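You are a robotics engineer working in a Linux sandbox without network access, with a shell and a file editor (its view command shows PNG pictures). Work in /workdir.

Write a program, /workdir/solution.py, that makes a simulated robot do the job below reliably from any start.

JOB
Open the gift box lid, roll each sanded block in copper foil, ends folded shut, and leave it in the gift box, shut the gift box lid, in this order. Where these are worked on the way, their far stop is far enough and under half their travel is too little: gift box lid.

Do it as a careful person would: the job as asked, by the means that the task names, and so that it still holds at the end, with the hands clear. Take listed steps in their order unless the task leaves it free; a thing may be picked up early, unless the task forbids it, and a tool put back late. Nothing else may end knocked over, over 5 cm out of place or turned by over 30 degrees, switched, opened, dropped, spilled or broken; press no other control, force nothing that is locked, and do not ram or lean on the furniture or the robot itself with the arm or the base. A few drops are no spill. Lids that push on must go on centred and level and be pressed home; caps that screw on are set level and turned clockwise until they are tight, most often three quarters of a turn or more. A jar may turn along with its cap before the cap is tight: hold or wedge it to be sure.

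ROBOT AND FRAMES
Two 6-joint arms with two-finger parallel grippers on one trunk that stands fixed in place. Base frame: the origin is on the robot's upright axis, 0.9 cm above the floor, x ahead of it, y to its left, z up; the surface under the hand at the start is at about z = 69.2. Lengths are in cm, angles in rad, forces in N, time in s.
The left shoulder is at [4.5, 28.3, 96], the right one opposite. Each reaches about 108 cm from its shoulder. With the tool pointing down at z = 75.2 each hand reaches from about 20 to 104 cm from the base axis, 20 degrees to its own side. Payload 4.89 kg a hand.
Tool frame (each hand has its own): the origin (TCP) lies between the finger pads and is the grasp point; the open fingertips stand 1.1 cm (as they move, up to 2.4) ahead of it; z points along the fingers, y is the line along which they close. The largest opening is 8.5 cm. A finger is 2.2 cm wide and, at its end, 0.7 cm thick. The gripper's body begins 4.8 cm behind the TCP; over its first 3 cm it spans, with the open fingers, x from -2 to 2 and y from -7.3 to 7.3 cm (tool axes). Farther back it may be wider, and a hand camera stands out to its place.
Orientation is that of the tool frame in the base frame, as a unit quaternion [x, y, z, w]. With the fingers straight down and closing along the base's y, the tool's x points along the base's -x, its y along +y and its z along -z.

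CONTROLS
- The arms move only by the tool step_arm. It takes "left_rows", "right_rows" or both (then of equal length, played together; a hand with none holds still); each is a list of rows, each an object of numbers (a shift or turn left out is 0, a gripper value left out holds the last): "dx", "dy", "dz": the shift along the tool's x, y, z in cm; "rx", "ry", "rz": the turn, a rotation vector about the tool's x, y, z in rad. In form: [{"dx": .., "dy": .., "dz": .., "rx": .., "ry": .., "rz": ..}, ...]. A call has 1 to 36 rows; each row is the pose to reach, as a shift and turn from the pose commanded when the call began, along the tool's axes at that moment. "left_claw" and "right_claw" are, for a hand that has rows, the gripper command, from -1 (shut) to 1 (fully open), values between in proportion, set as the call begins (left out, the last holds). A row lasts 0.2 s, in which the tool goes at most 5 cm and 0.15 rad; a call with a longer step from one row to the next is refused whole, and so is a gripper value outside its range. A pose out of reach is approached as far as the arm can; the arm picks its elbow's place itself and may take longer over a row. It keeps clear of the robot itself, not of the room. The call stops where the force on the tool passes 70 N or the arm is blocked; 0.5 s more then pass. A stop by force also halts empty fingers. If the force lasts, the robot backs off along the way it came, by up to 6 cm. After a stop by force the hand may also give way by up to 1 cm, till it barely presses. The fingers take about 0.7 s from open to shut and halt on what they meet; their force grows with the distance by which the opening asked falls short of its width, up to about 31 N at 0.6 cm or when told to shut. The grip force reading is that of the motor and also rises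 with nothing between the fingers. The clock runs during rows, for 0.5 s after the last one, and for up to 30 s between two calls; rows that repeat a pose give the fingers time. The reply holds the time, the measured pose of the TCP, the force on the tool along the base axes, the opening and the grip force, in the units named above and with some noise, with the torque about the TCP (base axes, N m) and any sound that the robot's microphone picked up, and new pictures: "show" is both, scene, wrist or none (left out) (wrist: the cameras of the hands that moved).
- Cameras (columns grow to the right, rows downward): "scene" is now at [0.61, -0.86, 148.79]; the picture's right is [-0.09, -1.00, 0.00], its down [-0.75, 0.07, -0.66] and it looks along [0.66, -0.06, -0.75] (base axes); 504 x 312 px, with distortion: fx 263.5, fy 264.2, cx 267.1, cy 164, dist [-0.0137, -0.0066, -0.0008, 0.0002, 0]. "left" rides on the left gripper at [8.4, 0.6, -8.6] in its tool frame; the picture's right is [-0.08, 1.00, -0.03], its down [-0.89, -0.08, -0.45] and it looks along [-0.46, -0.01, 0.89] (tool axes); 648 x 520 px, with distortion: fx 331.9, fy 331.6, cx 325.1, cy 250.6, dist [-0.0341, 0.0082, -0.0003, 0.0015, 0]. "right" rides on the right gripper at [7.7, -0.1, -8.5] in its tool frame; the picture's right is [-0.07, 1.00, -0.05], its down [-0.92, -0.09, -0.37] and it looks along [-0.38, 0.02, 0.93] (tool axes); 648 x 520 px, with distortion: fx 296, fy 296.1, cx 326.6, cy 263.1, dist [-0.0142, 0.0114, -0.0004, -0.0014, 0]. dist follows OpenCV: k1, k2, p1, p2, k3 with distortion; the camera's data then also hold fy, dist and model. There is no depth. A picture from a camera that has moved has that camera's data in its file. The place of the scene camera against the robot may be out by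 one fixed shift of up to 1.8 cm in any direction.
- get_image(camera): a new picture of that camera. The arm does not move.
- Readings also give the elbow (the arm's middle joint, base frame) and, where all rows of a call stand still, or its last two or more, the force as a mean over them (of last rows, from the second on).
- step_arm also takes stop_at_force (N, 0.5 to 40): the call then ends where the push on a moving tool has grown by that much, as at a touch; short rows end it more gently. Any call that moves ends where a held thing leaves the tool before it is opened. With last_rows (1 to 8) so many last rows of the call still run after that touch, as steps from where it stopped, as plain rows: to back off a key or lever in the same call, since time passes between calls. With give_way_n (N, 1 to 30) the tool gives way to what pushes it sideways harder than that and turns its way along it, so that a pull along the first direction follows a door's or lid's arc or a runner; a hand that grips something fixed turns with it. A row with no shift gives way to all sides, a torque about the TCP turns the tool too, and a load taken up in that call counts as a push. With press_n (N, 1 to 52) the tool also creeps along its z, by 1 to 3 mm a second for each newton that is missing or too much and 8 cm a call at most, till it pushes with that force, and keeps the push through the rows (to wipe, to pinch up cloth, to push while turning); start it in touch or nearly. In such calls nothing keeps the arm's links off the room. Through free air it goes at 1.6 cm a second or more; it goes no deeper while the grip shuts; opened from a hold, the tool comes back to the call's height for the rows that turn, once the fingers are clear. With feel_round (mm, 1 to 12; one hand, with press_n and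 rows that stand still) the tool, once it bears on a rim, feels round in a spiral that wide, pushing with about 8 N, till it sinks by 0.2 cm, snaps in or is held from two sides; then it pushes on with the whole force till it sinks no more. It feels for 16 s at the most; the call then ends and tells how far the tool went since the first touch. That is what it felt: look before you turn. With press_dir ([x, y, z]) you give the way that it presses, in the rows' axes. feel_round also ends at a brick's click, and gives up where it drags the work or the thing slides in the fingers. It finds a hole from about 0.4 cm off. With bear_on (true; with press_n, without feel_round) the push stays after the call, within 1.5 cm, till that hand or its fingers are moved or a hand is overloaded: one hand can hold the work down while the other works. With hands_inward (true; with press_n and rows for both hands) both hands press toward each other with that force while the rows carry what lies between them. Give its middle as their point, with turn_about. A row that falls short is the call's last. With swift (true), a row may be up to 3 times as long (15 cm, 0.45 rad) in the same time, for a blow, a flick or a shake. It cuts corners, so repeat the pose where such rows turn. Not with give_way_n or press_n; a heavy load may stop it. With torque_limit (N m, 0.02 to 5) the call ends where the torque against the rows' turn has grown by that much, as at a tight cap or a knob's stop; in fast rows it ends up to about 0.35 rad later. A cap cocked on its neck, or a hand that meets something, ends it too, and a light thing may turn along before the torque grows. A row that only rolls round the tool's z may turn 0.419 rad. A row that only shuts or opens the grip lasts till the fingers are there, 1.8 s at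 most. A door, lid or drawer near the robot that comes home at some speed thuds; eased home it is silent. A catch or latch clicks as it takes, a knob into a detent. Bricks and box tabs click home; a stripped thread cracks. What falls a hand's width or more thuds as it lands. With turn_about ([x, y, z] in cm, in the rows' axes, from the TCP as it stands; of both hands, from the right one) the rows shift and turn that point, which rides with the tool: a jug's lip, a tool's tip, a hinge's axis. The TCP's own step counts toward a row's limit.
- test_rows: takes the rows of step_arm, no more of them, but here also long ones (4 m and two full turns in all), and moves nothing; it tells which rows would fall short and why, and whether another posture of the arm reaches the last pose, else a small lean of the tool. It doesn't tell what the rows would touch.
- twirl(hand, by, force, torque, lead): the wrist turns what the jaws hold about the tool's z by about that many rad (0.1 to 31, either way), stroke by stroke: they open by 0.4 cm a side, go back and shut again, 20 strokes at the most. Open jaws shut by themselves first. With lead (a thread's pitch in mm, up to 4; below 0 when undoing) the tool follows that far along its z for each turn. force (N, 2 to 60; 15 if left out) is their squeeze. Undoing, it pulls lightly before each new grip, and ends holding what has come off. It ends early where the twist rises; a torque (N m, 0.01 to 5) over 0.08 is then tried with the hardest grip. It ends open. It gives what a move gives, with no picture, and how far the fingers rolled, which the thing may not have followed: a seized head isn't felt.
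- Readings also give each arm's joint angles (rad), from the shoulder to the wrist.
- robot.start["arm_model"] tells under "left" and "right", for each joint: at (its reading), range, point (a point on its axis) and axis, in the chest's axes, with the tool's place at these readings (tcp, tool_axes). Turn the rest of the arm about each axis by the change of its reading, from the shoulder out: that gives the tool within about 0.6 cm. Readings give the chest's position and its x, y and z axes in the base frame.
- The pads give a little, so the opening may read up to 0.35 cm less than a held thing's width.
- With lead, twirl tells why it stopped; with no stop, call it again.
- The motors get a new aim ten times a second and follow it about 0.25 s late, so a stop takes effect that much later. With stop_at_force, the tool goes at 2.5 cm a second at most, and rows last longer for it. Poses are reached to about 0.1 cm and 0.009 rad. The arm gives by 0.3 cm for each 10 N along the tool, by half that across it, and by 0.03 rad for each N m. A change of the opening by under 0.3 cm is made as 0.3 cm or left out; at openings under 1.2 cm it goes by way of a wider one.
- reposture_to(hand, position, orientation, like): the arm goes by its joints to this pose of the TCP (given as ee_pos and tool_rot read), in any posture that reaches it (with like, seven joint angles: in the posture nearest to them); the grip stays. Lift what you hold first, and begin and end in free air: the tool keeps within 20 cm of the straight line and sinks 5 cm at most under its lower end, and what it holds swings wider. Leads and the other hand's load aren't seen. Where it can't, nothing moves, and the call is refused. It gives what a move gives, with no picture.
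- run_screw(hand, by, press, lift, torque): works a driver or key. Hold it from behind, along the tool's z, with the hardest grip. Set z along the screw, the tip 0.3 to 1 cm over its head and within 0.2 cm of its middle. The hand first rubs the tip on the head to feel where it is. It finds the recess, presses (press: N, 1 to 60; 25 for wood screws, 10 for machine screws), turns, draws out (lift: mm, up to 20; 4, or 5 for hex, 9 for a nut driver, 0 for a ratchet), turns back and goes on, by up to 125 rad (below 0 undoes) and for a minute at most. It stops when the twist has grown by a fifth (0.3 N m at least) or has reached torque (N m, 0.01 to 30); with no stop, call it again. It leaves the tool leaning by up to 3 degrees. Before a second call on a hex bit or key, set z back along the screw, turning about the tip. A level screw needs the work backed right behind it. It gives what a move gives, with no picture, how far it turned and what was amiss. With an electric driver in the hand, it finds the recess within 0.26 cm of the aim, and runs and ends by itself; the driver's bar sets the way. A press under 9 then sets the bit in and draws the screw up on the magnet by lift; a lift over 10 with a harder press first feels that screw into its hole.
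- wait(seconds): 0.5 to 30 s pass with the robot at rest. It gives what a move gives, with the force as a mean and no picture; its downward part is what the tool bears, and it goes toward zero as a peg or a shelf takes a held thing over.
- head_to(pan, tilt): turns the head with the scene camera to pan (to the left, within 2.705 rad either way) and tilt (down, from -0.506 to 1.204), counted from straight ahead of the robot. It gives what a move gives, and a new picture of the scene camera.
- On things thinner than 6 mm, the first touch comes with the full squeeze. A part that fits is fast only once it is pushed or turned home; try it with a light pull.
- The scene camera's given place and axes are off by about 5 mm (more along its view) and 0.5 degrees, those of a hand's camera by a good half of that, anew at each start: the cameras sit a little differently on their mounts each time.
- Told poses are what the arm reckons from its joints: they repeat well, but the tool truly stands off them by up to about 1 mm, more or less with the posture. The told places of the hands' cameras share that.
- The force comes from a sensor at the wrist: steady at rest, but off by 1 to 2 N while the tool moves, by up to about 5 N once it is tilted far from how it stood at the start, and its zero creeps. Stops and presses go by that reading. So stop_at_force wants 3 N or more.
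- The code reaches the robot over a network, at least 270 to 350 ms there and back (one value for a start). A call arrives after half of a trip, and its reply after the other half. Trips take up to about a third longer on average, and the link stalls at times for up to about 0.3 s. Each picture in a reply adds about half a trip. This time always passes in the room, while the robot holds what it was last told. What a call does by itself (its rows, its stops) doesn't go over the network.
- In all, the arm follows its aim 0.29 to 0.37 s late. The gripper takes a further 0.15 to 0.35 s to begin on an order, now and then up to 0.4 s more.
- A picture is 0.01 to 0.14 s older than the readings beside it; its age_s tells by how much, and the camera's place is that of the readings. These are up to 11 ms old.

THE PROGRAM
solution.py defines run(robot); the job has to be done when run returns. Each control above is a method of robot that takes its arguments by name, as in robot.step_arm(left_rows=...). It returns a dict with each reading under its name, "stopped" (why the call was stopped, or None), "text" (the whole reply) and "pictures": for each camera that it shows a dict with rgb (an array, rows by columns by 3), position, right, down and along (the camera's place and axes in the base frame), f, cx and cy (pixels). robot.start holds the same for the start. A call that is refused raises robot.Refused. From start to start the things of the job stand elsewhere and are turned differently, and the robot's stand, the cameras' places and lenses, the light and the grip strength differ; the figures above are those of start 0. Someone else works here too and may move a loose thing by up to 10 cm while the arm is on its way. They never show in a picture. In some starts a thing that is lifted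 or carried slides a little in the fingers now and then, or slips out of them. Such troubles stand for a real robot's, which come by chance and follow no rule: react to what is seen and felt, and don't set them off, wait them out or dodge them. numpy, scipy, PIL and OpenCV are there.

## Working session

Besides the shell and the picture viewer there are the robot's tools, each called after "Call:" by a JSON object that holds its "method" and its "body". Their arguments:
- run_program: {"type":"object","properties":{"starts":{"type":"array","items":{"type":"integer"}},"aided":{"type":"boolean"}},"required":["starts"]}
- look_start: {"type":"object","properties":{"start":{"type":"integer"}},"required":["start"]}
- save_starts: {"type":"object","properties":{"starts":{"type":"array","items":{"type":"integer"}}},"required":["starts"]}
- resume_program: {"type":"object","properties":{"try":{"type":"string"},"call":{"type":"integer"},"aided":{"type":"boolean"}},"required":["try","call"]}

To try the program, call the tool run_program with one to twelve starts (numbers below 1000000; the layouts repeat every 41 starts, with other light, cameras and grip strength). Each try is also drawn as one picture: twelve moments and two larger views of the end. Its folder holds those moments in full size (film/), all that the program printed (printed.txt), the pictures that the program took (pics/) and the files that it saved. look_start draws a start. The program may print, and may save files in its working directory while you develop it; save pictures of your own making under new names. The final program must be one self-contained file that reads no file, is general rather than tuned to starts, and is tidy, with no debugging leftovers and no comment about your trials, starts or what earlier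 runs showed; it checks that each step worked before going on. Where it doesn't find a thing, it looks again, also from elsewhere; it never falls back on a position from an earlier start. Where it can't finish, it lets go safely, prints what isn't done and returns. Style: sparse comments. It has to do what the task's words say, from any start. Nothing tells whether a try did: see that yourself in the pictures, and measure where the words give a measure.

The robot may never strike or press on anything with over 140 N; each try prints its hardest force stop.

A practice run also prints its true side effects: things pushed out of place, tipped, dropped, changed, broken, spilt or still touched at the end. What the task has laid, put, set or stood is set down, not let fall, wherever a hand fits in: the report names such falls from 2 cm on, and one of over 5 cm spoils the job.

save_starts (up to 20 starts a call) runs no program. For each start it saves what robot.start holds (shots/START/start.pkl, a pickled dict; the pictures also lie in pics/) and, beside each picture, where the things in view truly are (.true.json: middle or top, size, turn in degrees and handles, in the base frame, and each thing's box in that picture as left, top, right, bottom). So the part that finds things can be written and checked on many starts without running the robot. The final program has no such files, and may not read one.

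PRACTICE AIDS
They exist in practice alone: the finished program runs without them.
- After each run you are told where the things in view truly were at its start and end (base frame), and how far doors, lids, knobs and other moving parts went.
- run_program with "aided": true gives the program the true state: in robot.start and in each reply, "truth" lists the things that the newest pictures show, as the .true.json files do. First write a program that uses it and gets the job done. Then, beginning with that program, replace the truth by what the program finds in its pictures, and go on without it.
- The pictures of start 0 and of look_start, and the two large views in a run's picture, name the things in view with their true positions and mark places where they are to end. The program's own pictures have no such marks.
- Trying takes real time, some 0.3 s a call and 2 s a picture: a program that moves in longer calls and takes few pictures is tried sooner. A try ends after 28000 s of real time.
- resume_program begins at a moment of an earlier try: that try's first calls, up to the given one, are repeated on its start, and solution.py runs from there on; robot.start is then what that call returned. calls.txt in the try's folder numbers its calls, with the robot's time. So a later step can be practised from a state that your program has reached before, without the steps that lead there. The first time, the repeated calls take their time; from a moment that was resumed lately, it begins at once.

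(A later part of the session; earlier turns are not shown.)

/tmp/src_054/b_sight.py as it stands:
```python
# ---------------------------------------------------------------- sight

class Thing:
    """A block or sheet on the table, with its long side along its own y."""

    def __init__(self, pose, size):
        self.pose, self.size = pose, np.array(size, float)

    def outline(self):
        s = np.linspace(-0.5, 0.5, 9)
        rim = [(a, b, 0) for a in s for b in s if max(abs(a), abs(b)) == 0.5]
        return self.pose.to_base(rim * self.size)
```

```bash
cd /workdir && cat src/b_sight.py
```

```text
# ---------------------------------------------------------------- sight

BLOCK_SHAPE = 0.216  # width to length
BLOCK_HEIGHT = 1.8
# Box frame: origin under its middle, x toward the hinge, z up.
HALF = (6.68, 9.92)
HINGE = np.array([6.9, 0, 4.67])
LID_DEPTH, LID_LENGTH, LID_TRAVEL = 1.3, 13.7, 3.05
TAB_SIDE = 6.1
SLUMPED = 1.18  # tilt at which the box rests on its fallen lid
# The ways the box can rest, as its tilt and the lid's angle.
SHUT, AJAR, OPEN, ON_BACK, ON_LID = STATES = (0, 0), (0, 0.05), (0, LID_TRAVEL), (QUARTER, 0), (SLUMPED, 2.02)


class Thing:
    """A block, sheet or parcel on the table, with its long side along its own y."""

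    def __init__(self, pose, size):
        self.pose, self.size = pose, np.array(size, float)

    def distance(self, point):
        return np.hypot(*(self.pose.p - point)[:2])

    def outline(self):
        s = np.linspace(-0.5, 0.5, 9)
        rim = [(a, b, 0) for a in s for b in s if max(abs(a), abs(b)) == 0.5]
        return self.pose.to_base(rim * self.size)


class Box(Thing):
    def __init__(self, pose, state, view):
        super().__init__(pose, (2 * HALF[0], 2 * HALF[1], 2))
        self.state, self.filled = state, view.covered(self)


def grid(middle, half, step):
    s = np.arange(-half, half + step / 2, step)
    return middle + np.stack(np.meshgrid(s, s, [0], indexing="ij"), -1)[:, :, 0]


def about(point, angle):
    return Pose(point, turn(Y, angle)) * Pose(-point)


def wireframe(state):
    """Points on the lines of the clear box that show up bluish: its rims and the grooves in floor and lid."""
    def ring(x, y, z):
        along_x = [(a, b, z) for a in np.linspace(1 - x, x - 1, 9) for b in (-y, y)]
        return np.array(along_x + [(a, b, z) for a in (-x, x) for b in np.linspace(1 - y, y - 1, 14)])

    tilt, angle = state
    lid = np.vstack([ring(5.12, 8.26, 5.5), ring(6.88, 10.15, 4.85)][:2 if angle > 1 else 1])
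    base = np.vstack([ring(6.77, 10.07, 4.65), ring(6.35, 9.68, 0.2), ring(5.33, 8.69, 0)])
    return about(X * HALF[0], tilt).to_base(np.vstack([base, about(HINGE, angle).to_base(lid)]))


class View:
    """A picture of the table round a point, with its hues taken relative to the cloth."""

    def __init__(self, picture, point, shift=0.0):
        self.picture, self.point = picture, point
        self.camera = Pose(picture["position"], np.column_stack([picture[k] for k in ("right", "down", "along")]))
        self.camera += shift
        self.drop = self.camera.p[2] - point[2]
        r, g, b = np.log(cv2.GaussianBlur(np.float32(picture["rgb"]), (0, 0), 0.7) + 6).transpose(2, 0, 1)
        tones = np.stack([g, r - g, b - (r + g) / 2])
        seen = np.array([self.sample(tone, grid(point, 25, 0.7)).ravel() for tone in tones])
        pale = seen[:, (seen[0] > 0) & (abs(seen[1:]) < 0.25).all(0)]
        cloth = np.median(pale[:, pale[0] >= np.median(pale[0])], axis=1)
        self.light, self.red, self.blue = light, red, blue = tones - cloth[:, None, None]
        self.exposure = np.exp(cloth[0] + cloth[1] / 2 + cloth[2])
        self.copper = (red > 0.27) & (red > -0.45 * blue)
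        self.wood = (blue < np.interp(self.drop, (30, 75), (-0.17, -0.1))) & (red < -0.42 * blue) & (light > -1.5)
        self.cloth = (abs(red) < 0.07) & (abs(blue - 0.06) < 0.14) & (light > -0.8)
        self.tint = np.where(self.cloth, blue, 0)

    def pixels(self, points):
        own = self.camera.to_own(points)
        x, y = own[..., 0] / own[..., 2], own[..., 1] / own[..., 2]
        k1, k2, p1, p2, _ = self.picture["dist"]
        r = np.minimum(x * x + y * y, 2.5)
        gain = 1 + k1 * r + k2 * r * r + 2 * (p1 * y + p2 * x)
        return np.stack([self.picture["fy"] * (y * gain + p1 * r) + self.picture["cy"],
                         self.picture["f"] * (x * gain + p2 * r) + self.picture["cx"]])

    def sample(self, image, points):
        return ndimage.map_coordinates(np.asarray(image, np.float32), self.pixels(points), order=1)

    def things(self, mask, height, least, most):
        """The patches of a mask, as cuboids of this height, whose width and length lie within bounds."""
        drop = self.drop
        points = grid(self.point + UP * height, 0.9 * drop, drop / 350)
        plan = cv2.morphologyEx(np.uint8(self.sample(mask, points) > 0.5), cv2.MORPH_OPEN, np.ones((5, 5)))
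        found = []
        for contour in cv2.findContours(plan, cv2.RETR_EXTERNAL, cv2.CHAIN_APPROX_NONE)[0]:
            rim = points[contour[:, 0, 1], contour[:, 0, 0]]
            _, sides, angle = cv2.minAreaRect(np.float32(rim[:, :2]))
            frame = level(self.camera.p - UP * drop, wrapped(np.radians(angle) + QUARTER * (sides[0] > sides[1]), np.pi))
            own = frame.to_own(rim)[:, :2]
            # A side that faces the camera shows down to its lower edge.
            low, high = own.min(0), own.max(0)
            low, high = np.maximum(low, low * drop / (drop - height)), np.minimum(high, high * drop / (drop - height))
            if all(least < high - low) and all(high - low < most):
                found.append(Thing(frame * Pose((*(low + high) / 2, 0)), (*high - low, height)))
        return found

    def sheets(self):
        return self.things(self.copper, 0.1, (14.5, 16.5), (19.5, 21.5))

    def blocks(self):
        found = self.things(self.wood, BLOCK_HEIGHT, (1.2, 9.5), (4.8, 15.5))
        for block in found:
            width, length, _ = block.size
            sides = BLOCK_SHAPE * length, length, BLOCK_HEIGHT
            block.size[:] = sides if width > 0.88 * sides[0] else sides[::-1]
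        return found

    def parcels(self):
        return self.things(self.copper, 2.0, (1.5, 10), (8, 24))

    def covered(self, thing):
        """The share of a thing's top that shows foil."""
        return self.sample(self.copper, thing.pose.to_base(grid(UP, 0.45, 0.05) * thing.size)).mean()

    def lines(self):
        """How much each pixel looks like a line of the box."""
        lines = cv2.morphologyEx(self.tint, cv2.MORPH_TOPHAT, np.ones((13, 13)))
        lines = np.minimum((lines - np.median(lines[self.cloth])) / 0.05, 1) - 0.15
        return np.float32(lines * ndimage.binary_erosion(self.cloth, iterations=2))

    def match(self, lines, wires, yaws):
        """The level pose near the point in which the wires best lie on the lines, after how well they do."""
        step, half, middle = 0.2, 40, self.point + UP * HINGE[2]
        plan = np.pad(cv2.GaussianBlur(self.sample(lines, grid(middle, half, step)), (0, 0), 1.2), 1)
        shifts, corner, options = np.arange(-13, 13.1, 0.5), middle - self.camera.p - (half, half, 0), []
        for yaw in yaws:
            rays = level(self.point, yaw).to_base(wires) - self.camera.p
            cells = ((rays[:, :2, None] + shifts) * corner[2] / rays[:, 2:, None] - corner[:2, None]) / step
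            cells = np.clip(cells + 1.5, 0, len(plan) - 1).astype(int)
            scores = plan[cells[:, 0, :, None], cells[:, 1, None, :]].sum(0)
            options.append((scores.max(), *shifts[[*np.unravel_index(scores.argmax(), scores.shape)]], 0, yaw))

        def misfit(v):
            return 20 * v[2] ** 4 - self.sample(lines, level(self.point + v[:3], v[3]).to_base(wires)).sum()

        guess = np.array(max(options)[1:])
        simplex = [guess, *guess + np.diag((0.2, 0.2, 0.3, 0.03))]
        fit = minimize(misfit, guess, method="Nelder-Mead", tol=0.005, options={"initial_simplex": simplex})
        return -fit.fun, level(self.point + (*fit.x[:2], 0), fit.x[3])

    def tabs(self, box):
        """How clearly the lid's two tabs show at the front of a box in this pose."""
        spots = np.array(list(itertools.product([-7.15], (-6.3, -5.9, -5.5, 5.5, 5.9, 6.3), (3.4, 4, 4.6))))
        tints = [self.sample(self.tint, box.to_base(spots + Y * aside)).mean() for aside in (-1.8, 0, 1.8)]
        return tints[1] - (tints[0] + tints[2]) / 2

    def boxes(self):
        lines, yaws = self.lines(), np.linspace(-QUARTER, QUARTER, 40)
        fits = [(*self.match(lines, wireframe(state), yaws + half_turn), state)
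                for state in STATES for half_turn in (0, np.pi)]
        self.fits = fits
        score, pose, state = max(fits, key=lambda fit: fit[0])
        if state in (SHUT, AJAR):
            pose = max(pose, pose * level((0, 0, 0), np.pi), key=self.tabs)
        return [Box(pose, state, self)] if score > 40 else []

    def table_top(self):
        """The corners of the cloth."""
        points = grid(self.point, 65, 0.5)
        cloth = self.sample(self.cloth & (self.light > -0.45), points) > 0.9
        depth = ndimage.distance_transform_edt(ndimage.binary_fill_holes(ndimage.binary_closing(cloth, iterations=4)))
        radius = 0.7 * depth.max()
        body = points[ndimage.distance_transform_edt(depth < radius) <= radius]
        frame = level(self.point, np.radians(cv2.minAreaRect(np.float32(body[:, :2]))[2]))
        (x0, y0, _), (x1, y1, _) = np.percentile(frame.to_own(body), (0.3, 99.7), axis=0)
        return frame.to_base([(x0, y0, 0), (x1, y0, 0), (x1, y1, 0), (x0, y1, 0)])[:, :2]

    def bluish_places(self, top):
        """Where on the table the box may be, the likeliest place first."""
        points = grid(self.point + UP * 3, 65, 0.5)
        corners = np.int32((top - points[0, 0, :2]) / 0.5)
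        within = cv2.fillPoly(np.zeros(points.shape[:2], np.uint8), [corners], 1).T
        bare = (ndimage.binary_erosion(self.sample(self.cloth, points) > 0.9, iterations=3)
                & ndimage.binary_erosion(within, iterations=12))
        tint = self.sample(self.tint, points) * bare
        near, far = (ndimage.gaussian_filter(tint, size) / (ndimage.gaussian_filter(1.0 * bare, size) + 1e-6)
                     for size in (2.5, 20))
        tint = np.where(bare, near - far, 1)
        bluish = ndimage.gaussian_filter(np.minimum(ndimage.white_tophat(tint, 45), 0.1) * bare, 10)
        peaks = (bluish == ndimage.maximum_filter(bluish, 25)) & (bluish > 0)
        return list(points[peaks][np.argsort(-bluish[peaks])][:5])


def nearest(things, point, reach=np.inf):
    return sorted((thing for thing in things if thing.distance(point) < reach), key=lambda thing: thing.distance(point))


class Eye:
    def __init__(self, rig):
        self.rig = rig
        self.mount = {arm: np.zeros(3) for arm in rig.arms}
        self.glare = dict.fromkeys(rig.arms, 0)
        self.top = None

    def picture(self, camera):
        return self.rig.robot.get_image(camera=camera)["pictures"][camera]

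    def overview(self, pan=None):
        """A view from the head; given a pan, with the hands out of the way."""
        if pan is not None:
            self.rig.both(lambda arm: arm.route(Pose((42, 38 * arm.side, self.rig.table + 30), aim(-UP, -X))))
            self.rig.robot.head_to(pan=pan, tilt=0.85)
        return View(self.picture("scene"), np.array([70, 0, self.rig.table]))

    def look(self, point, distance, yaw=0.0, arms=None):
        """A view from the hand that is best placed for it and not dazzled."""
        options = []
        for arm, lean in itertools.product(arms or self.rig.arms, (0, 0.25, 0.5, 0.75, 1)):
            pose = Pose(point, turn(Y, -lean) @ turn(UP, yaw) @ aim(-UP, -X)).back(distance)
            cost = 20 * (lean + max(0, 1 - arm.room(pose))) + 0.2 * arm.goal.distance(pose)
            options.append((cost + self.glare[arm] - 0.5 * arm.side * point[1], arm, pose))
        _, arm, pose = min(options, key=lambda option: option[0])
        if arm.goal.distance(pose) > 4 or arm.opening < WIDE - 1:
            arm.travel(pose, grip=WIDE)
        view = View(self.picture(arm.name), point, arm.pose.R @ self.mount[arm])
        self.glare[arm] = max(0, view.exposure - 200)
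        return view

    def survey(self):
        """Finds the table's height and the things on it."""
        views = []
        for pan in (None, 0.0, 0.35, -0.35):
            view = self.overview(pan)
            top = view.table_top()
            sheets, blocks = ([thing for thing in kind(view) if inside([thing.pose.p], top) > 2]
                              for kind in (View.sheets, View.blocks))
            views.append((sheets, blocks, top, view))
            if len(sheets) == len(blocks) > 1:
                break
        sheets, blocks, self.top, view = max(views, key=lambda seen: len(seen[0]) * len(seen[1]))
        if not sheets or not blocks:
            raise Trouble("the foil or the blocks are not found")
        places = view.bluish_places(self.top)
        self.feel_table(max(sheets, key=lambda sheet: sheet.pose.p[1]))
        for arm in self.rig.arms:
            self.calibrate(arm, max(sheets, key=lambda sheet: arm.side * sheet.pose.p[1]))
        rough, sheets = sheets[0], [self.find_sheet(sheet) for sheet in sheets]
        self.top += (sheets[0].pose.p - rough.pose.p)[:2]
        return sheets, [self.find_block(block.pose) for block in blocks], self.find(View.boxes, places, 22)

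    def feel_table(self, sheet):
        arm = self.rig.nearer(sheet.pose.p)
        arm.travel(fingertip(sheet.pose.p + UP * 3, leaning(arm.side, 0)), grip=0)
        if not arm.touch(-UP, 6):
            raise Trouble("the table is not met")
        self.rig.table = arm.pose.p[2] - tip() + 0.05

    def on_table(self, point):
        return np.array([*point[:2], self.rig.table])

    def calibrate(self, arm, sheet):
        """Finds where a hand's camera truly sits, from views of one sheet that have to agree."""
        middle = self.on_table(sheet.pose.p)
        rows = [np.eye(5, 6) * 0.05]
        for yaw, aside in ((-arm.side * QUARTER, 0), (0, 6 * arm.side), (0, -6 * arm.side)):
            view = self.look(middle + sheet.pose.R[:, 1] * aside, 21, sheet.pose.yaw + yaw, [arm])
            for seen in nearest(view.sheets(), middle, 8):
                middle = seen.pose.p if len(rows) == 1 else middle
                ray = seen.pose.p - view.camera.p
                effect = np.c_[np.eye(2), -ray[:2] / ray[2]] @ arm.pose.R
                rows.append(np.c_[effect, np.eye(2), (middle - seen.pose.p)[:2]])
        rows = np.vstack(rows)
        mount = np.linalg.lstsq(rows[:, :5], rows[:, 5], rcond=None)[0][:3]
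        if np.linalg.norm(mount) < 1.8:
            self.mount[arm] = mount

    def lookouts(self, kind, places):
        """The places close up, then from higher up and from the sides, then what the head sees."""
        for rise, aside in ((0, 0), (12, 0), (4, 9), (4, -9)):
            yield from ((place + Y * aside, rise) for place in places[:None if not rise else 1])
        view = self.overview(0.0)
        if kind is View.boxes:
            yield from ((place, 4) for place in view.bluish_places(self.top))
        else:
            yield from ((thing.pose.p, 0) for thing in nearest(kind(view), places[0])
                        if inside([thing.pose.p], self.top) > 0)

    def find(self, kind, places, distance=18):
        """Searches till a thing of this kind is seen close up and in the middle of the view."""
        for point, rise in self.lookouts(kind, places):
            for _ in range(3):
                seen = nearest(kind(self.look(self.on_table(point), distance + rise)), point, 13)
                if not seen:
                    break
                if not rise and seen[0].distance(point) < 4.5:
                    return seen[0]
                point, rise = seen[0].pose.p, 0
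        raise Trouble("a thing is not found any more")

    def find_box(self, *poses):
        return self.find(View.boxes, [pose.p for pose in poses], 22)

    def find_block(self, *poses):
        return self.find(View.blocks, [pose.p for pose in poses])

    def find_sheet(self, sheet):
        return self.find_foil(View.sheets, sheet)

    def find_foil(self, kind, foil):
        """Foil that touches other foil has no outline of its own; it then only has to cover its place."""
        def seen(view):
            found = kind(view)
            return [foil] if not nearest(found, foil.pose.p, 13) and view.covered(foil) > 0.9 else found

        return self.find(seen, [foil.pose.p])

    def foil_at(self, pose, size):
        return self.look(self.on_table(pose.p), 18).covered(Thing(pose, size))
```

```bash
cd /workdir && cat src/c_box.py dev/hook.py dev/spy.py dev/t_roll.py tools/build.sh tools/sum.sh tools/tubes.py
```

```text
# ---------------------------------------------------------------- the gift box

SQUEEZE = -0.55
LAG = 0.35      # tilt past upright that starts the lid


def wall_grip(arm, half, x, gap, forward, outward=0.3):
    point = np.array([x, arm.side * (half + gap), 3.0])
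    R = leaning(arm.side, outward, forward)
    return Pose(point - R @ (-PAD[0], 0, tip()), R)


def squeeze(rig, grip, height=CLEAR):
    """Takes the box between both shut hands; grip(arm, gap) gives their poses."""
    rig.both(lambda arm: arm.route(grip(arm, 2.0) + UP * 4, height), grip=0)
    if rig.both(lambda arm: [grip(arm, 2.0)], speed=0.5, stop_at_force=10):
        raise Trouble("there is no room beside the box")
    rig.both(lambda arm: [grip(arm, SQUEEZE)], speed=0.4)
    across = unit(rig.left.goal.p - rig.right.goal.p)
    yielded = sum(arm.side * (arm.pose.p - arm.goal.p) @ across for arm in rig.arms)
    if yielded < 0.5:
        let_go(rig, grip)
        raise Trouble("the box is not between the hands")


def let_go(rig, grip):
    rig.both(lambda arm: [*(grip(arm, gap) for gap in (-0.3, 0, 0.3, 1, 2)), grip(arm, 2) + UP * 7], speed=2.5)


def strokes(rig, box, goal):
    """Splits a move of the box into carries in which the hands stay left and right of it."""
    left = wrapped(goal.yaw - box.yaw)
    sense = 1 if left >= 0 else -1
    while True:
        options = []
        for quarters in range(4):
            start = wrapped(box.yaw + quarters * QUARTER)
            angle = left if sense * (start + left) < 0.95 else sense * 0.85 - start
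            if -1.05 < sense * start < 0.8:
                stroke = HALF[1 - quarters % 2], level(box.p, start), level(goal.p, start + angle)
                room = min(carry_lean(arm, *stroke)[0] for arm in rig.arms)
                options.append((min(room, 2) + 0.1 * abs(angle) - 0.01 * abs(start), angle, stroke))
        _, angle, stroke = max(options, key=lambda option: option[0])
        yield stroke
        box, left = level(goal.p, box.yaw + angle), left - angle
        if abs(left) < 1e-6:
            return


def carry_lean(arm, half, first, last):
    """The least lean that lets this hand do a carry, and the room it leaves."""
    options = []
    for lean in [*itertools.product((-0.1, -0.35, -0.6, -0.85, 0.2), (0.3, 0.55)), (-0.9, 0.15)]:
        grip = wall_grip(arm, half, 0, 2, *lean)
        options.append((arm.room(*(frame * grip + UP * z for frame in (first, last) for z in (0, 8))), lean))
        if options[-1][0] > 4:
            break
    return max(options)


def carry_box(rig, box, goal):
    for half, first, last in strokes(rig, box, goal):
        lean = {arm: carry_lean(arm, half, first, last)[1] for arm in rig.arms}

        def grip_at(frame):
            return lambda arm, gap=SQUEEZE: frame * wall_grip(arm, half, 0, gap, *lean[arm])

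        count = int(max(np.linalg.norm(last.p - first.p) / 1.5, abs(last.yaw - first.yaw) / 0.11)) + 1
        frames = ([first + UP * z for z in (0.5, 1.4, 2.6)]
                  + [first.toward(last, s) + UP * 2.6 for s in steps(0, 1, count)]
                  + [last + UP * z for z in (1.5, 0.7, 0.3, 0)])
        squeeze(rig, grip_at(first))
        rig.both(lambda arm: [grip_at(frame)(arm) for frame in frames])
        let_go(rig, grip_at(last))


def tilted(box, angle, shift):
    """The box tipped over its rear edge, which meanwhile comes nearer by the shift."""
    edge = X * HALF[0]
    return box * Pose(edge - X * shift * min(angle / SLUMPED, 1), turn(Y, angle)) * Pose(-edge)


def unfolding(box, shift):
    """Stages from the box on its back to the open box. As the hinge rises, the lid sinks onto the table."""
    ahead, stages = box.R[:, 0], []
    for a in np.linspace(0, QUARTER, 16):
        over = Pose(HINGE, turn(Y, np.interp(a, (0, 0.42, 1.2), (0, LAG, 0)))) * Pose(-HINGE)
        lift = (UP * np.sin(a) + ahead * (1 - np.cos(a))) * LID_DEPTH
        stages.append((tilted(box, QUARTER, shift) * over + lift, QUARTER, LAG))
    return stages + [(tilted(box, a, shift) + (UP + ahead) * LID_DEPTH * max(0, a - LAG) / (QUARTER - LAG),
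                      a, min(a, LAG)) for a in steps(QUARTER, 0, 20)]


def tilt_grip(frame, angle, lag=0.0):
    return lambda arm, gap=SQUEEZE: frame * wall_grip(arm, HALF[1], -2.0, gap, -0.88 - lag, 0.3 + 0.38 * angle)


def catch_poses(box, shift, side):
    """For the box on its back: a finger on its front wall, and one before the tab on this side."""
    frame = box * Pose((HALF[0] - shift, 0, 2 * HALF[0]))
    holder = fingertip(X * 1.5, aim((0.6, 0.55 * side, -1), -Y * side))
    pusher = fingertip(np.array([2.1, side * TAB_SIDE, 0]), leaning(side, 0, -0.1), X)
    return frame * holder, frame * pusher


def opening_plan(rig, box):
    """How near to stand the box up and which hand pushes a tab, after the room this leaves."""
    best = None
    for shift in (3, 6, 9, 12, 15, 18):
        room, side = max((min(arm.room(catch_poses(box, shift, arm.side)[1] + box.R[:, 0] * 2.5), 9)
                          + 0.001 * arm.side * box.p[1], arm.side) for arm in rig.arms)
        farthest = tilt_grip(tilted(box, QUARTER + LAG, shift) + UP * 2, QUARTER, LAG)
        for arm in rig.arms:
            room = min(room, arm.room(tilt_grip(box, 0)(arm, 2)) + 1, arm.room(farthest(arm)))
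        best = max(best or (room, shift, side), (room - 0.02 * shift, shift, side))
        if room > 2:
            break
    return best


def work_place(rig, box, jobs, top):
    """A pose near the present one where the box can be opened and is in nothing's way."""
    foil = np.vstack([Thing(sheet.pose.toward(place, s), sheet.size).outline()
                      for sheet, _, place in jobs for s in (0, 0.33, 0.67, 1)])
    ends = np.vstack([block.outline() for _, block, _ in jobs])
    middles = [block.pose.p for _, block, _ in jobs]
    low, high = (-7.2, -10.1), (HINGE[0] + LID_LENGTH + 0.5, 10.1)
    options = []
    yaws = [*np.radians(np.arange(-30, 31, 10)), np.clip(box.yaw, -0.55, 0.55)]
    for dx, dy, yaw in itertools.product(range(-16, 27, 2), range(-20, 21, 2), yaws):
        place = level(box.p + (dx, dy, 0), yaw)
        free = min(outside(foil, place, low, high) - 2.5, outside(ends, place, low, high) - 1.5,
                   outside(middles, place, low, high) - 6,
                   inside(place.to_base(list(itertools.product((-7, 15), (-10, 10), [0]))), top) - 2)
        moved = np.hypot(dx, dy) + 4 * abs(wrapped(yaw - box.yaw))
        options.append((0.1 * moved + 0.7 * (moved > 0) + 3 * yaw ** 2 - 4 * min(free, 0), place))
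    best, best_cost = box, np.inf
    for cost, place in sorted(options, key=lambda option: option[0])[:400]:
        if cost < best_cost:
            room = min(opening_plan(rig, place)[0], closing_plan(rig, place)[0])
            cost += 2 * max(0, 2 - room)
            if cost < best_cost:
                best, best_cost = place, cost
    return best


def open_lid(rig, box):
    """The lid snaps shut harder than the box weighs, so the box is stood on its back to be held."""
    _, shift, side = opening_plan(rig, box)
    squeeze(rig, tilt_grip(box, 0))
    rig.both(lambda arm: [tilt_grip(tilted(box, a, shift), a)(arm) + UP * 0.6 * np.sin(2 * a)
                          for a in steps(0, QUARTER, 18)])
    let_go(rig, tilt_grip(tilted(box, QUARTER, shift), QUARTER))
    with contextlib.suppress(Trouble):
        undo_catch(rig, box, shift, side)
    lay_down(rig, box, shift, QUARTER)


def lay_down(rig, box, shift, tilt):
    stages = [stage for stage in unfolding(box, shift) if stage[1] < tilt + 0.01]
    squeeze(rig, tilt_grip(*stages[0]), 20)
    rig.both(lambda arm: [tilt_grip(*stage)(arm) for stage in stages])
    let_go(rig, tilt_grip(box, 0))


def undo_catch(rig, box, shift, side):
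    pusher = rig.left if side > 0 else rig.right
    holder = rig.other(pusher)
    on_wall = dict(zip((holder, pusher), catch_poses(box, shift, side)))
    ahead, across = box.R[:, 0], box.R[:, 1]
    rig.both(lambda arm: [*arm.route(on_wall[arm] + UP * 4 + across * arm.side * 7, 20)])
    rig.both(lambda arm: [on_wall[arm] + UP * 3, on_wall[arm] + UP * 0.7], speed=2.5)
    try:
        if not holder.touch(-UP, 1.6, 4):
            raise Trouble("the box does not stand on its back")
        holder.press(50)
        pusher.touch(-UP, 1.6)
        pusher.move(pusher.goal + UP * 0.14)
        pusher.touch(ahead, 2.6, 5)
        at_tab = pusher.goal
        for force in (19, 26, 34):
            pusher.move(at_tab + ahead * 2.2, speed=0.08, stop_at_force=force)
            given = (pusher.pose.p - at_tab.p) @ ahead
            pusher.move(at_tab + ahead * -0.2, speed=0.4)
            if given > 0.45:
                break
    finally:
        pusher.move(pusher.goal + UP * 4)
        holder.ease_off()
        rig.both(lambda arm: [arm.goal + across * arm.side * 7])


def lid_finger(arm, box, angle, radius, face, yaw, gap=0.0):
    """A finger across the lid's side edge, on its outer (1) or inner (-1) face."""
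    point = HINGE + turn(Y, angle) @ (-radius, arm.side * (10 + gap), 0.55 + face * 2.2)
    R = turn(UP, arm.side * yaw) @ leaning(-arm.side, -0.9)
    return box * Pose(point, R).back(tip() - 1.6)


def closing_plan(rig, box):
    """The hand that lifts the open lid, how far out and how far turned to the robot, after the room left."""
    options = [(min(arm.room(lid_finger(arm, box, LID_TRAVEL, radius, 1, yaw)), 2 + 0.2 * radius - 0.5 * yaw),
                arm.side, radius, yaw)
               for arm in rig.arms for radius in (7, 9.5, 12) for yaw in (0.0, 0.3, 0.6)]
    return max(options)


def lower_lid(rig, box):
    """One finger lifts the lid over the top, where it sinks onto a finger of the other hand."""
    _, side, radius, yaw = closing_plan(rig, box)

    def finger(arm, angle, gap=0.0):
        if arm.side == side:
            return lid_finger(arm, box, angle, np.interp(angle, (1.6, 2.6), (10, radius)), 1,
                              np.interp(angle, (1.6, 2.6), (0, yaw)), gap)
        return lid_finger(arm, box, np.interp(angle, (0.5, 1.4, LID_TRAVEL), (0.3, 1.2, 1.25)), 11, -1, 0.0, gap)

    rig.both(lambda arm: arm.route(finger(arm, LID_TRAVEL, 5)), grip=0)
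    rig.both(lambda arm: [*(finger(arm, LID_TRAVEL, gap) for gap in steps(5, 0, 5)),
                          *(finger(arm, angle) for angle in steps(LID_TRAVEL, 0.5, 31))])
    rig.both(lambda arm: [arm.goal.back(distance) for distance in (*steps(0, 3, 8), 5, 8)])


def press_lid(rig, box):
    """Presses the lid home over its catch."""
    options = [(arm, box * fingertip(np.array([-4.3, 0, HINGE[2] + LID_DEPTH]), leaning(arm.side, 0, lean)))
               for lean in (0, -0.3) for arm in rig.arms]
    arm, pose = max(options, key=lambda option: min(option[0].room(option[1]), 4))
    arm.travel(pose + UP * 1.6, grip=0)
    met = arm.touch(-UP, 4, 36)
    arm.move(pose + UP * 6)
    if not met:
        raise Trouble("the lid is not on the box")


# ================= dev hooks
import builtins, os, re, time
def log(*a):
    with open('log.txt','a') as f: builtins.print(*a,file=f)
np.set_printoptions(precision=2,suppress=True,linewidth=200)
START=int((re.findall(r'start(\d+)',os.getcwd()) or [0])[0])
TRUTH={}
def truth(r,name,key='centre'):
    T=r.get('truth') or []
    if isinstance(T,dict): T=T.get('things',T)
    out=[]
    for t in T:
        if t['name']==name and key in t and all(t[key]!=o[key] for o in out): out.append(t)
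    return out
class Spy:
    def __init__(s,robot): s._r=robot;s.start=robot.start;s.Refused=robot.Refused;s.last=robot.start;s.n=0
    def __getattr__(s,name):
        def call(**kw):
            import sys
            r=getattr(s._r,name)(**kw);s.last=r;s.n+=1
            f=sys._getframe(1)
            while f.f_back and f.f_code.co_name in('step','move','both','touch','press','ease_off','<lambda>','travel','_st','mv'): f=f.f_back
            o=f"{s.n} [{r.get('time_s',0):.0f}] {f.f_code.co_name}"
            for h in('left','right'):
                if h+'_rows' in kw: o+=f" {h[0].upper()}{len(kw[h+'_rows'])} p{np.array(r[h+'_ee_pos'])} f{np.round(r[h+'_force'],0)} w{r[h+'_gripper_width']}"
            lid=truth(r,'gift box lid')
            if lid and LIDLOG: o+=f" lid {lid[0]['now']} pv{lid[0]['pivot']}"
            x=[re.sub(r'stopped in row (\d+).*as much as was asked.*',r'touch\1',l)[:150] for l in r['text'].split('\n') if l and (not l.startswith(('left','right','chest','head','time','pic','truth')) or 'reach' in l) and name=='step_arm']
            log(re.sub(' +',' ',o).replace('[ ','[').replace('. ',' ').replace('.]',']'),*x)
            return r
        return call
LIDLOG=True
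SN=[0]
def snap(robot,cam,tag=''):
    r=robot.get_image(camera=cam); SN[0]+=1
    cv2.imwrite(f's{SN[0]:02d}_{tag}.png',r['pictures'][cam]['rgb'][...,::-1]);return r
def true_box(r,table=None):
    lid=truth(r,'gift box lid')[0];pv=np.array(lid['pivot']);f=unit(np.cross(UP,lid['axis']))
    p=pv+f*6.9;p[2]=pv[2]-4.67 if table is None else table
    return level(p,heading(-f))
def true_sheets(r,table):
    o=[]
    for t in truth(r,'copper foil sheet'):
        c=np.array(t['own_corners'])
        if t['lies_open']>.9: o.append(Thing(level([*c.mean(0)[:2],table],heading(c[3]-c[0]+c[2]-c[1])),(17,19,0)))
    return o
def true_blocks(r,table):
    return [Thing(level([*t['centre'][:2],table],np.radians(t['yaw'])-QUARTER),(t['size'][1],t['size'][0],t['size'][2])) for t in truth(r,'sanded block')]
_ti=Trouble.__init__
def _t(s,*a): log('RAISE',*a);_ti(s,*a)
Trouble.__init__=_t
_step=Rig.step
def _st(s,parts,grips,options):
    r=_step(s,parts,grips,options)
    if DEVLOG: log('   dev',*[f"{a.name[0]}{a.pose.p-p[-1].p}{np.round(Rotation.from_matrix(a.pose.R@p[-1].R.T).as_rotvec()*1000)}" for a,p in parts.items()],'w',s.left.opening,s.right.opening)
    return r
Rig.step=_st;DEVLOG=False
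# ================= spy on the real Eye (works aided or not)
import pickle
LIDLOG=False
_run=run
def run(robot):
    try: _run(Spy(robot))
    except Exception:
        import traceback;log('RAISE CRASH',traceback.format_exc())
_look=Eye.look
def look(s,point,distance,yaw=0.0,arms=None):
    import sys
    f=sys._getframe(1);names=[]
    while f: names.append(f.f_code.co_name);f=f.f_back
    tag='cal' if arms else 'box' if distance in(22,26,34) and distance!=22 or distance==22 and 'find_block' not in names and 'find_foil' not in names else 'block' if 'find_block' in names else 'sheet' if 'find_sheet' in names else 'flap' if 'foil_at' in names else 'tube'
    v=_look(s,point,distance,yaw,arms);r=s.rig.robot.last;name=list(r['pictures'])[0];arm=getattr(s.rig,name);SN[0]+=1
    cv2.imwrite(f's{SN[0]:02d}_{tag}.png',v.picture['rgb'][...,::-1]);s.r=r;s.v=v;s.tag=f'{tag}{SN[0]}{name[0]}'
    pickle.dump(({k:x for k,x in v.picture.items() if k!='rgb'},r.get('truth'),name,arm.pose.p,arm.pose.R,s.rig.table),open(f's{SN[0]:02d}_{tag}.pkl','wb'))
    return v
Eye.look=look
_find=Eye.find
def find(s,kind,places,distance=18):
    t=_find(s,kind,places,distance);r=s.r;tb=s.rig.table;x=''
    if isinstance(t,Box): x=f'st{STATES.index(t.state)} sc{max(a[0] for a in s.v.fits):.0f} f{t.filled:.2f}'
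    elif s.tag.startswith('tube'): x=f'{np.round(t.size[:2],1)}'
    e=''
    if r.get('truth'):
        try:
            T=[true_box(r,tb)] if isinstance(t,Box) else [u.pose for u in(true_sheets if t.size[0]>10 else true_blocks)(r,tb)]
            u=min(T,key=lambda u:t.distance(u.p));e=np.r_[u.to_own(t.pose.p)[:2],10*wrapped(t.pose.yaw-u.yaw,np.pi*(1+isinstance(t,Box)))]
            e=f'ERR{np.round(e,1)}' if abs(e).max()>.25 else ''
            if isinstance(t,Box): x+=f" lid{truth(r,'gift box lid')[0]['now']}"
        except Exception: e='?'
    d=t.distance(places[0])
    log('SEE' if x or e or d>1 and SN[0]>13 else 'see',s.tag,f'off{d:.1f}' if d>.6 else '',x,e);return t
Eye.find=find
_cal=Eye.calibrate
def calibrate(s,arm,sheet):
    _cal(s,arm,sheet);log('cal',s.mount[arm],'table',round(s.rig.table,2),'glare',round(s.glare[arm]))
Eye.calibrate=calibrate
_fa=Eye.foil_at
def foil_at(s,*a):
    c=_fa(s,*a);log('SEE flap',round(float(c),2));return c
Eye.foil_at=foil_at
LIDLOG=False;DEVLOG=True
V=START//41
SHORT,GAPE,WIPE=[(.6,2,False),(.2,3,False),(.2,3,True)][V%3]
_q=quarter_turn;_mv=Rig.move
def quarter_turn(rig,giver,frame,size,bias,lifts):
    def mv(ways,grips={},**k):
        r=_mv(rig,ways,grips,**k)
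        a=rig.other(giver) if list(ways)!=[giver] else giver
        p=snap(rig.robot,a.name,'q');b=[(np.round(frame.to_own(b['centre']),1),b['size']) for b in truth(p,'sanded block') if np.linalg.norm(b['centre']-frame.p)<9]
        log('Q',b,'w',giver.opening,rig.other(giver).opening,'f',np.round(giver.force),np.round(rig.other(giver).force));return r
    rig.move=lambda ways,grips={},speed=4.5,**k:mv(ways,grips,speed=speed,**k)
    try: return _q(rig,giver,frame,size,bias,lifts)
    finally: del rig.move
def run(robot):
    robot=Spy(robot);rig=Rig(robot);eye=Eye(rig)
    jobs=wrap_order(rig,*eye.survey(),eye.top)
    try: eye.find_parcel(wrap(rig,eye,*jobs[0]))
    except Trouble as e: log('TROUBLE',e)
#!/bin/sh
cd /workdir; cat src/*.py "$@" > solution.py; python3 -m py_compile solution.py
#!/bin/sh
for d in /workdir/runs/$1_*; do s=${d##*start}; echo "== $s (L$((s%41))) $(tail -1 $d/log.txt | cut -d' ' -f1,2)"; awk '/^[0-9]+ \[/{n=$1} /SEE|RAISE|stopped|thud|reach/{if($1=="RAISE")print "RAISE@" n substr($0,6,60); else print}' $d/log.txt | sed 's/SEE //; s/  */ /g; s/\[ /[/g; s/ \]/]/g; s/ $//; s/ [LR][0-9]* p\[.*\(stopped\|heard\)/ \1/' | cut -c1-110 | tr '\n' ';'; echo; done
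# tubes.py NNN [tags] : rectified crops, one row per start
import sys;sys.path.insert(0,'/workdir/tools')
from data import *
tags=(sys.argv[2] if len(sys.argv)>2 else 'flap,tube').split(',');rows={}
for tag in tags:
    for f,c,T,pt in wrist(tag,sys.argv[1]):
        v=View(c,pt);G=grid(pt+UP*2,12,.125)[56:137][::-1,::-1]
        im=np.dstack([v.sample(c['rgb'][...,k],G) for k in(2,1,0)]);im=np.ascontiguousarray((255*(im/np.percentile(im,97)).clip(0,1)**.7).astype(np.uint8))
        cv2.putText(im,f[9:].split('_')[0],(2,10),0,.35,(255,0,0));rows.setdefault(f.split('/')[0],[]).append((f,im))
R=[[i for _,i in sorted(r,key=lambda a:a[0])][:10] for _,r in sorted(rows.items())];n=max(map(len,R))
cv2.imwrite('/tmp/m.png',np.vstack([np.hstack(r+[r[0]*0]*(n-len(r))) for r in R]))
```

```bash
cd /workdir && for s in 1025 1049 16 1031; do echo "== $s"; grep -E "take|smooth_flap|hand_over|turn_to|wind|RAISE|withdraw" runs/058_start$s/log.txt | cut -c1-150 | awk '{ if ($3=="take") t++; print }' | head -46 | awk 'NR<=200' > /tmp/l.txt; if [ $s = 16 ] || [ $s = 1031 ]; then head -20 /tmp/l.txt; else sed -n 20,46p /tmp/l.txt; fi; done
```

```text
== 1025
165 [456] take R13 p[50.98 -16 74.93] f[-1 -0 -0] w8.04
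166 [458] take R3 p[50.88 -15.92 71.87] f[-0 1 0] w8.04
167 [460] take R1 p[50.48 -15.89 71.87] f[-11 1 3] w2.56
168 [465] smooth_flap L18 p[50.79 -13.92 77.13] f[-0 -1 1] w8.53 R18 p[53.24 -16.31 73.82] f[1 -1 -0] w2.67
169 [467] smooth_flap L15 p[52.85 -14.17 75.29] f[-0 -0 0] w8.53 stops so far: 1, the hardest at 70 N stopped in row 6 (right hand): the force on the 
RAISE stopped in row 6 (right hand): the force on the tool passed its limit at 70 N (the readings are from after the stop); the commanded pose is now 
170 [470] withdraw L10 p[50.81 -13.85 89.35] f[-0 -1 -0] w8.53 stops so far: 1, the hardest at 70 N
171 [472] withdraw R6 p[53 -16.31 72.38] f[0 -0 2] w2.56 stops so far: 1, the hardest at 70 N touch6
172 [476] withdraw R11 p[55.12 -16.47 89.33] f[2 -0 0] w3.77 stops so far: 1, the hardest at 70 N
173 [480] take L16 p[50.84 22.02 82.28] f[-0 0 1] w8.53 R16 p[50.93 -15.96 74.89] f[-1 0 -0] w7.99 stops so far: 1, the hardest at 70 N
174 [482] take R2 p[50.83 -15.92 71.89] f[-1 0 -0] w7.99 stops so far: 1, the hardest at 70 N
175 [484] take R1 p[50.87 -15.92 71.94] f[-0 0 -0] w2.95 stops so far: 1, the hardest at 70 N
176 [489] smooth_flap L18 p[50.87 -13.94 77.24] f[-0 -1 1] w8.53 R18 p[53.22 -16.23 73.84] f[1 -0 -0] w2.95 stops so far: 1, the hardest at 70 N
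177 [493] smooth_flap L15 p[48.3 -13.58 80.27] f[0 -1 -0] w8.53 stops so far: 1, the hardest at 70 N
178 [498] hand_over L20 p[51.79 -10.82 73.59] f[-1 -1 1] w4.84 R20 p[53.32 -16.25 73.83] f[1 -0 -1] w1.88 stops so far: 1, the hardest at 70 N
RAISE the block is not in the hand
179 [502] withdraw L11 p[49.62 -10.49 89.35] f[-0 -0 0] w6.03 stops so far: 1, the hardest at 70 N
180 [503] withdraw R6 p[53.28 -16.24 73.27] f[1 -0 -0] w1.88 stops so far: 1, the hardest at 70 N touch4
181 [507] withdraw R11 p[55.35 -16.51 89.35] f[1 -0 -0] w3.12 stops so far: 1, the hardest at 70 N
182 [511] take L15 p[49.63 22.03 82.43] f[-1 0 0] w6.03 R15 p[50.91 -15.97 74.91] f[-0 0 -0] w7.99 stops so far: 1, the hardest at 70 N
183 [512] take R3 p[50.86 -15.96 71.91] f[-0 0 0] w7.99 stops so far: 1, the hardest at 70 N
184 [515] take R1 p[50.86 -15.95 71.96] f[-1 0 0] w1.92 stops so far: 1, the hardest at 70 N
185 [520] hand_over L19 p[51.57 -10.78 73.82] f[-1 -1 1] w5.45 R19 p[53.07 -16.18 73.61] f[1 -1 -0] w1.88 stops so far: 1, the hardest at 70 N
186 [521] hand_over L1 p[51.69 -10.79 73.77] f[4 -1 1] w2.56 stops so far: 1, the hardest at 70 N
187 [526] hand_over R10 p[55 -28.6 77.14] f[2 -0 0] w3.08 stops so far: 1, the hardest at 70 N
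188 [532] hand_over L24 p[54.01 -11.1 72.91] f[-1 0 2] w2.56 R24 p[51.09 -15.87 72.78] f[-3 1 2] w4.89 stops so far: 1, the hardest at 70 N
189 [534] hand_over R1 p[51.21 -15.95 72.83] f[0 -1 3] w1.83 stops so far: 1, the hardest at 70 N
== 1049
179 [485] take R13 p[48.92 -9.9 74.94] f[1 0 0] w8.0
180 [486] take R2 p[48.91 -9.88 71.97] f[1 0 0] w8.0
181 [492] take R1 p[48.55 -9.8 72 ] f[-12 2 3] w2.48
182 [497] smooth_flap L18 p[48.99 -7.9 77.28] f[0 -2 -0] w8.53 R18 p[51.33 -10.31 73.94] f[1 -1 -0] w2.67
183 [502] smooth_flap L15 p[46.32 -7.52 80.37] f[-0 -2 -1] w8.53
184 [507] hand_over L20 p[49.93 -4.89 73.66] f[-1 -2 -0] w4.84 R20 p[51.29 -10.28 73.92] f[1 -1 0] w2.6
185 [509] hand_over L1 p[49.92 -4.87 73.63] f[-2 -2 -0] w1.71
186 [512] hand_over R10 p[52.8 -22.75 77.34] f[1 -1 0] w3.81
187 [518] hand_over L24 p[51.94 -5.15 73.64] f[0 -2 -0] w1.8 R24 p[48.88 -9.91 73.87] f[1 1 1] w5.49
188 [520] hand_over R1 p[48.71 -9.88 73.9 ] f[-4 0 1] w2.64
189 [524] hand_over L10 p[57.39 6.14 77.15] f[0 -2 -0] w3.07
190 [530] hand_over L24 p[49.79 -4.84 72.89] f[-3 -2 3] w4.8 R24 p[51.33 -10.3 72.97] f[0 -1 -0] w2.51
191 [532] hand_over L1 p[49.78 -4.76 72.73] f[-4 1 -0] w1.83
192 [535] hand_over R10 p[52.72 -22.76 76.44] f[1 -0 0] w3.81
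193 [540] hand_over L21 p[51.95 -5.17 72.66] f[-0 -2 0] w1.83 R21 p[48.87 -9.87 72.99] f[-1 -0 4] w5.49
194 [543] hand_over R1 p[48.89 -9.88 72.9 ] f[1 1 2] w2.57
195 [546] hand_over L10 p[57.42 6.2 76.29] f[-1 -2 -0] w3.13
196 [549] turn_to R7 p[48.97 -9.93 72.16] f[1 0 3] w2.57
197 [551] wind R6 p[48.93 -9.95 81.12] f[1 0 -0] w3.91
275 [769] withdraw L5 p[60.04 22.16 89.47] f[-0 -0 -1] w0.0
276 [771] withdraw R5 p[72.38 -1.89 94.45] f[1 -0 -0] w8.53
== 16
103 [253] take R17 p[49.61 -17.07 75.91] f[1 0 0] w8.04
104 [254] take R2 p[49.64 -17.04 72.94] f[0 0 1] w8.04
105 [257] take R1 p[49.42 -17.09 72.91] f[-6 0 1] w2.79
106 [262] smooth_flap L22 p[49.12 -15.08 78.28] f[-2 -2 1] w8.47 R22 p[52.06 -16.78 74.96] f[-2 -0 4] w3.15
107 [266] smooth_flap L15 p[46.51 -15.29 81.3 ] f[-1 -2 -1] w8.47
108 [271] hand_over L20 p[49.21 -11.78 74.49] f[-1 -2 0] w4.81 R20 p[52.02 -16.74 74.94] f[-2 -1 1] w2.56
109 [273] hand_over L1 p[49.19 -11.78 74.5 ] f[-1 -2 -0] w1.77
110 [277] hand_over R10 p[57.01 -28.27 78.2 ] f[-2 -1 1] w3.8
111 [283] hand_over L24 p[51.18 -11.59 74.68] f[-0 0 -1] w1.77 R24 p[49.61 -16.94 74.89] f[2 2 2] w5.53
112 [285] hand_over R1 p[49.53 -16.95 74.76] f[-0 2 2] w2.49
113 [288] hand_over L10 p[53.4 0.75 78.13] f[0 1 -1] w3.08
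114 [294] hand_over L24 p[49.24 -11.82 73.81] f[-2 -3 1] w4.81 R24 p[51.97 -16.73 73.97] f[-2 -1 1] w2.49
115 [296] hand_over L1 p[49.17 -11.8 73.68] f[-2 -2 0] w1.88
116 [299] hand_over R10 p[56.91 -28.31 77.45] f[-2 0 1] w3.76
117 [304] hand_over L21 p[51.23 -11.61 73.67] f[0 1 -1] w1.84 R21 p[49.47 -16.96 74 ] f[-1 1 7] w5.47
118 [306] hand_over R1 p[49.62 -16.98 73.92] f[4 -0 3] w2.49
119 [309] hand_over L10 p[53.36 0.74 77.22] f[-0 1 -1] w3.15
120 [312] turn_to R6 p[49.57 -16.96 73.25] f[1 1 2] w2.49
121 [314] wind R6 p[49.51 -16.95 82.09] f[1 1 -1] w4.01
196 [501] take L13 p[49.78 17.18 75.86] f[1 0 -1] w8.0
== 1031
93 [235] take R13 p[53.64 -5.61 76.89] f[-1 0 0] w8.03
94 [237] take R3 p[53.68 -5.63 73.84] f[-1 0 2] w8.03
95 [243] take R1 p[53.68 -5.63 73.85] f[-1 0 2] w2.64
96 [247] smooth_flap L18 p[54.04 -3.63 79.23] f[1 1 2] w8.51 R18 p[55.96 -6.31 75.82] f[-2 0 2] w2.59
97 [251] smooth_flap L15 p[51.44 -2.97 82.28] f[1 1 2] w8.51
98 [256] hand_over L20 p[55.31 -0.68 75.52] f[1 0 2] w4.83 R20 p[55.97 -6.31 75.82] f[-2 0 2] w2.59
99 [259] hand_over L1 p[55.29 -0.67 75.49] f[1 0 2] w1.68
100 [262] hand_over R10 p[56.22 -18.83 79.34] f[-1 1 2] w3.92
101 [268] hand_over L24 p[57.13 -1.21 75.5 ] f[-0 1 -2] w1.68 R24 p[53.58 -5.62 75.73] f[-0 -2 1] w5.6
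102 [270] hand_over R1 p[53.61 -5.61 75.73] f[1 -2 1] w2.72
103 [274] hand_over L10 p[63.82 9.37 79.04] f[-0 1 -2] w3.07
104 [280] hand_over L24 p[55.27 -0.71 74.75] f[-1 2 6] w4.8 R24 p[55.96 -6.29 74.82] f[-1 1 2] w2.75
105 [282] hand_over L1 p[55.27 -0.7 74.58] f[1 1 2] w1.89
106 [285] hand_over R10 p[56.22 -18.85 78.41] f[-1 1 1] w3.92
107 [290] hand_over L21 p[57.12 -1.21 74.56] f[-0 1 -2] w1.79 R21 p[53.53 -5.64 74.95] f[-1 -1 3] w5.63
108 [293] hand_over R1 p[53.61 -5.65 74.82] f[1 -3 1] w2.75
109 [296] hand_over L10 p[63.77 9.41 78.15] f[0 0 -2] w3.12
110 [299] turn_to R7 p[53.74 -5.66 74.08] f[0 -1 1] w2.75
111 [301] wind R6 p[53.72 -5.65 83.07] f[-1 -1 0] w4.03
182 [500] take L16 p[65.62 15.09 76.89] f[0 0 0] w8.03 R16 p[60.01 -21.99 84.21] f[-0 -1 0] w8.51
```

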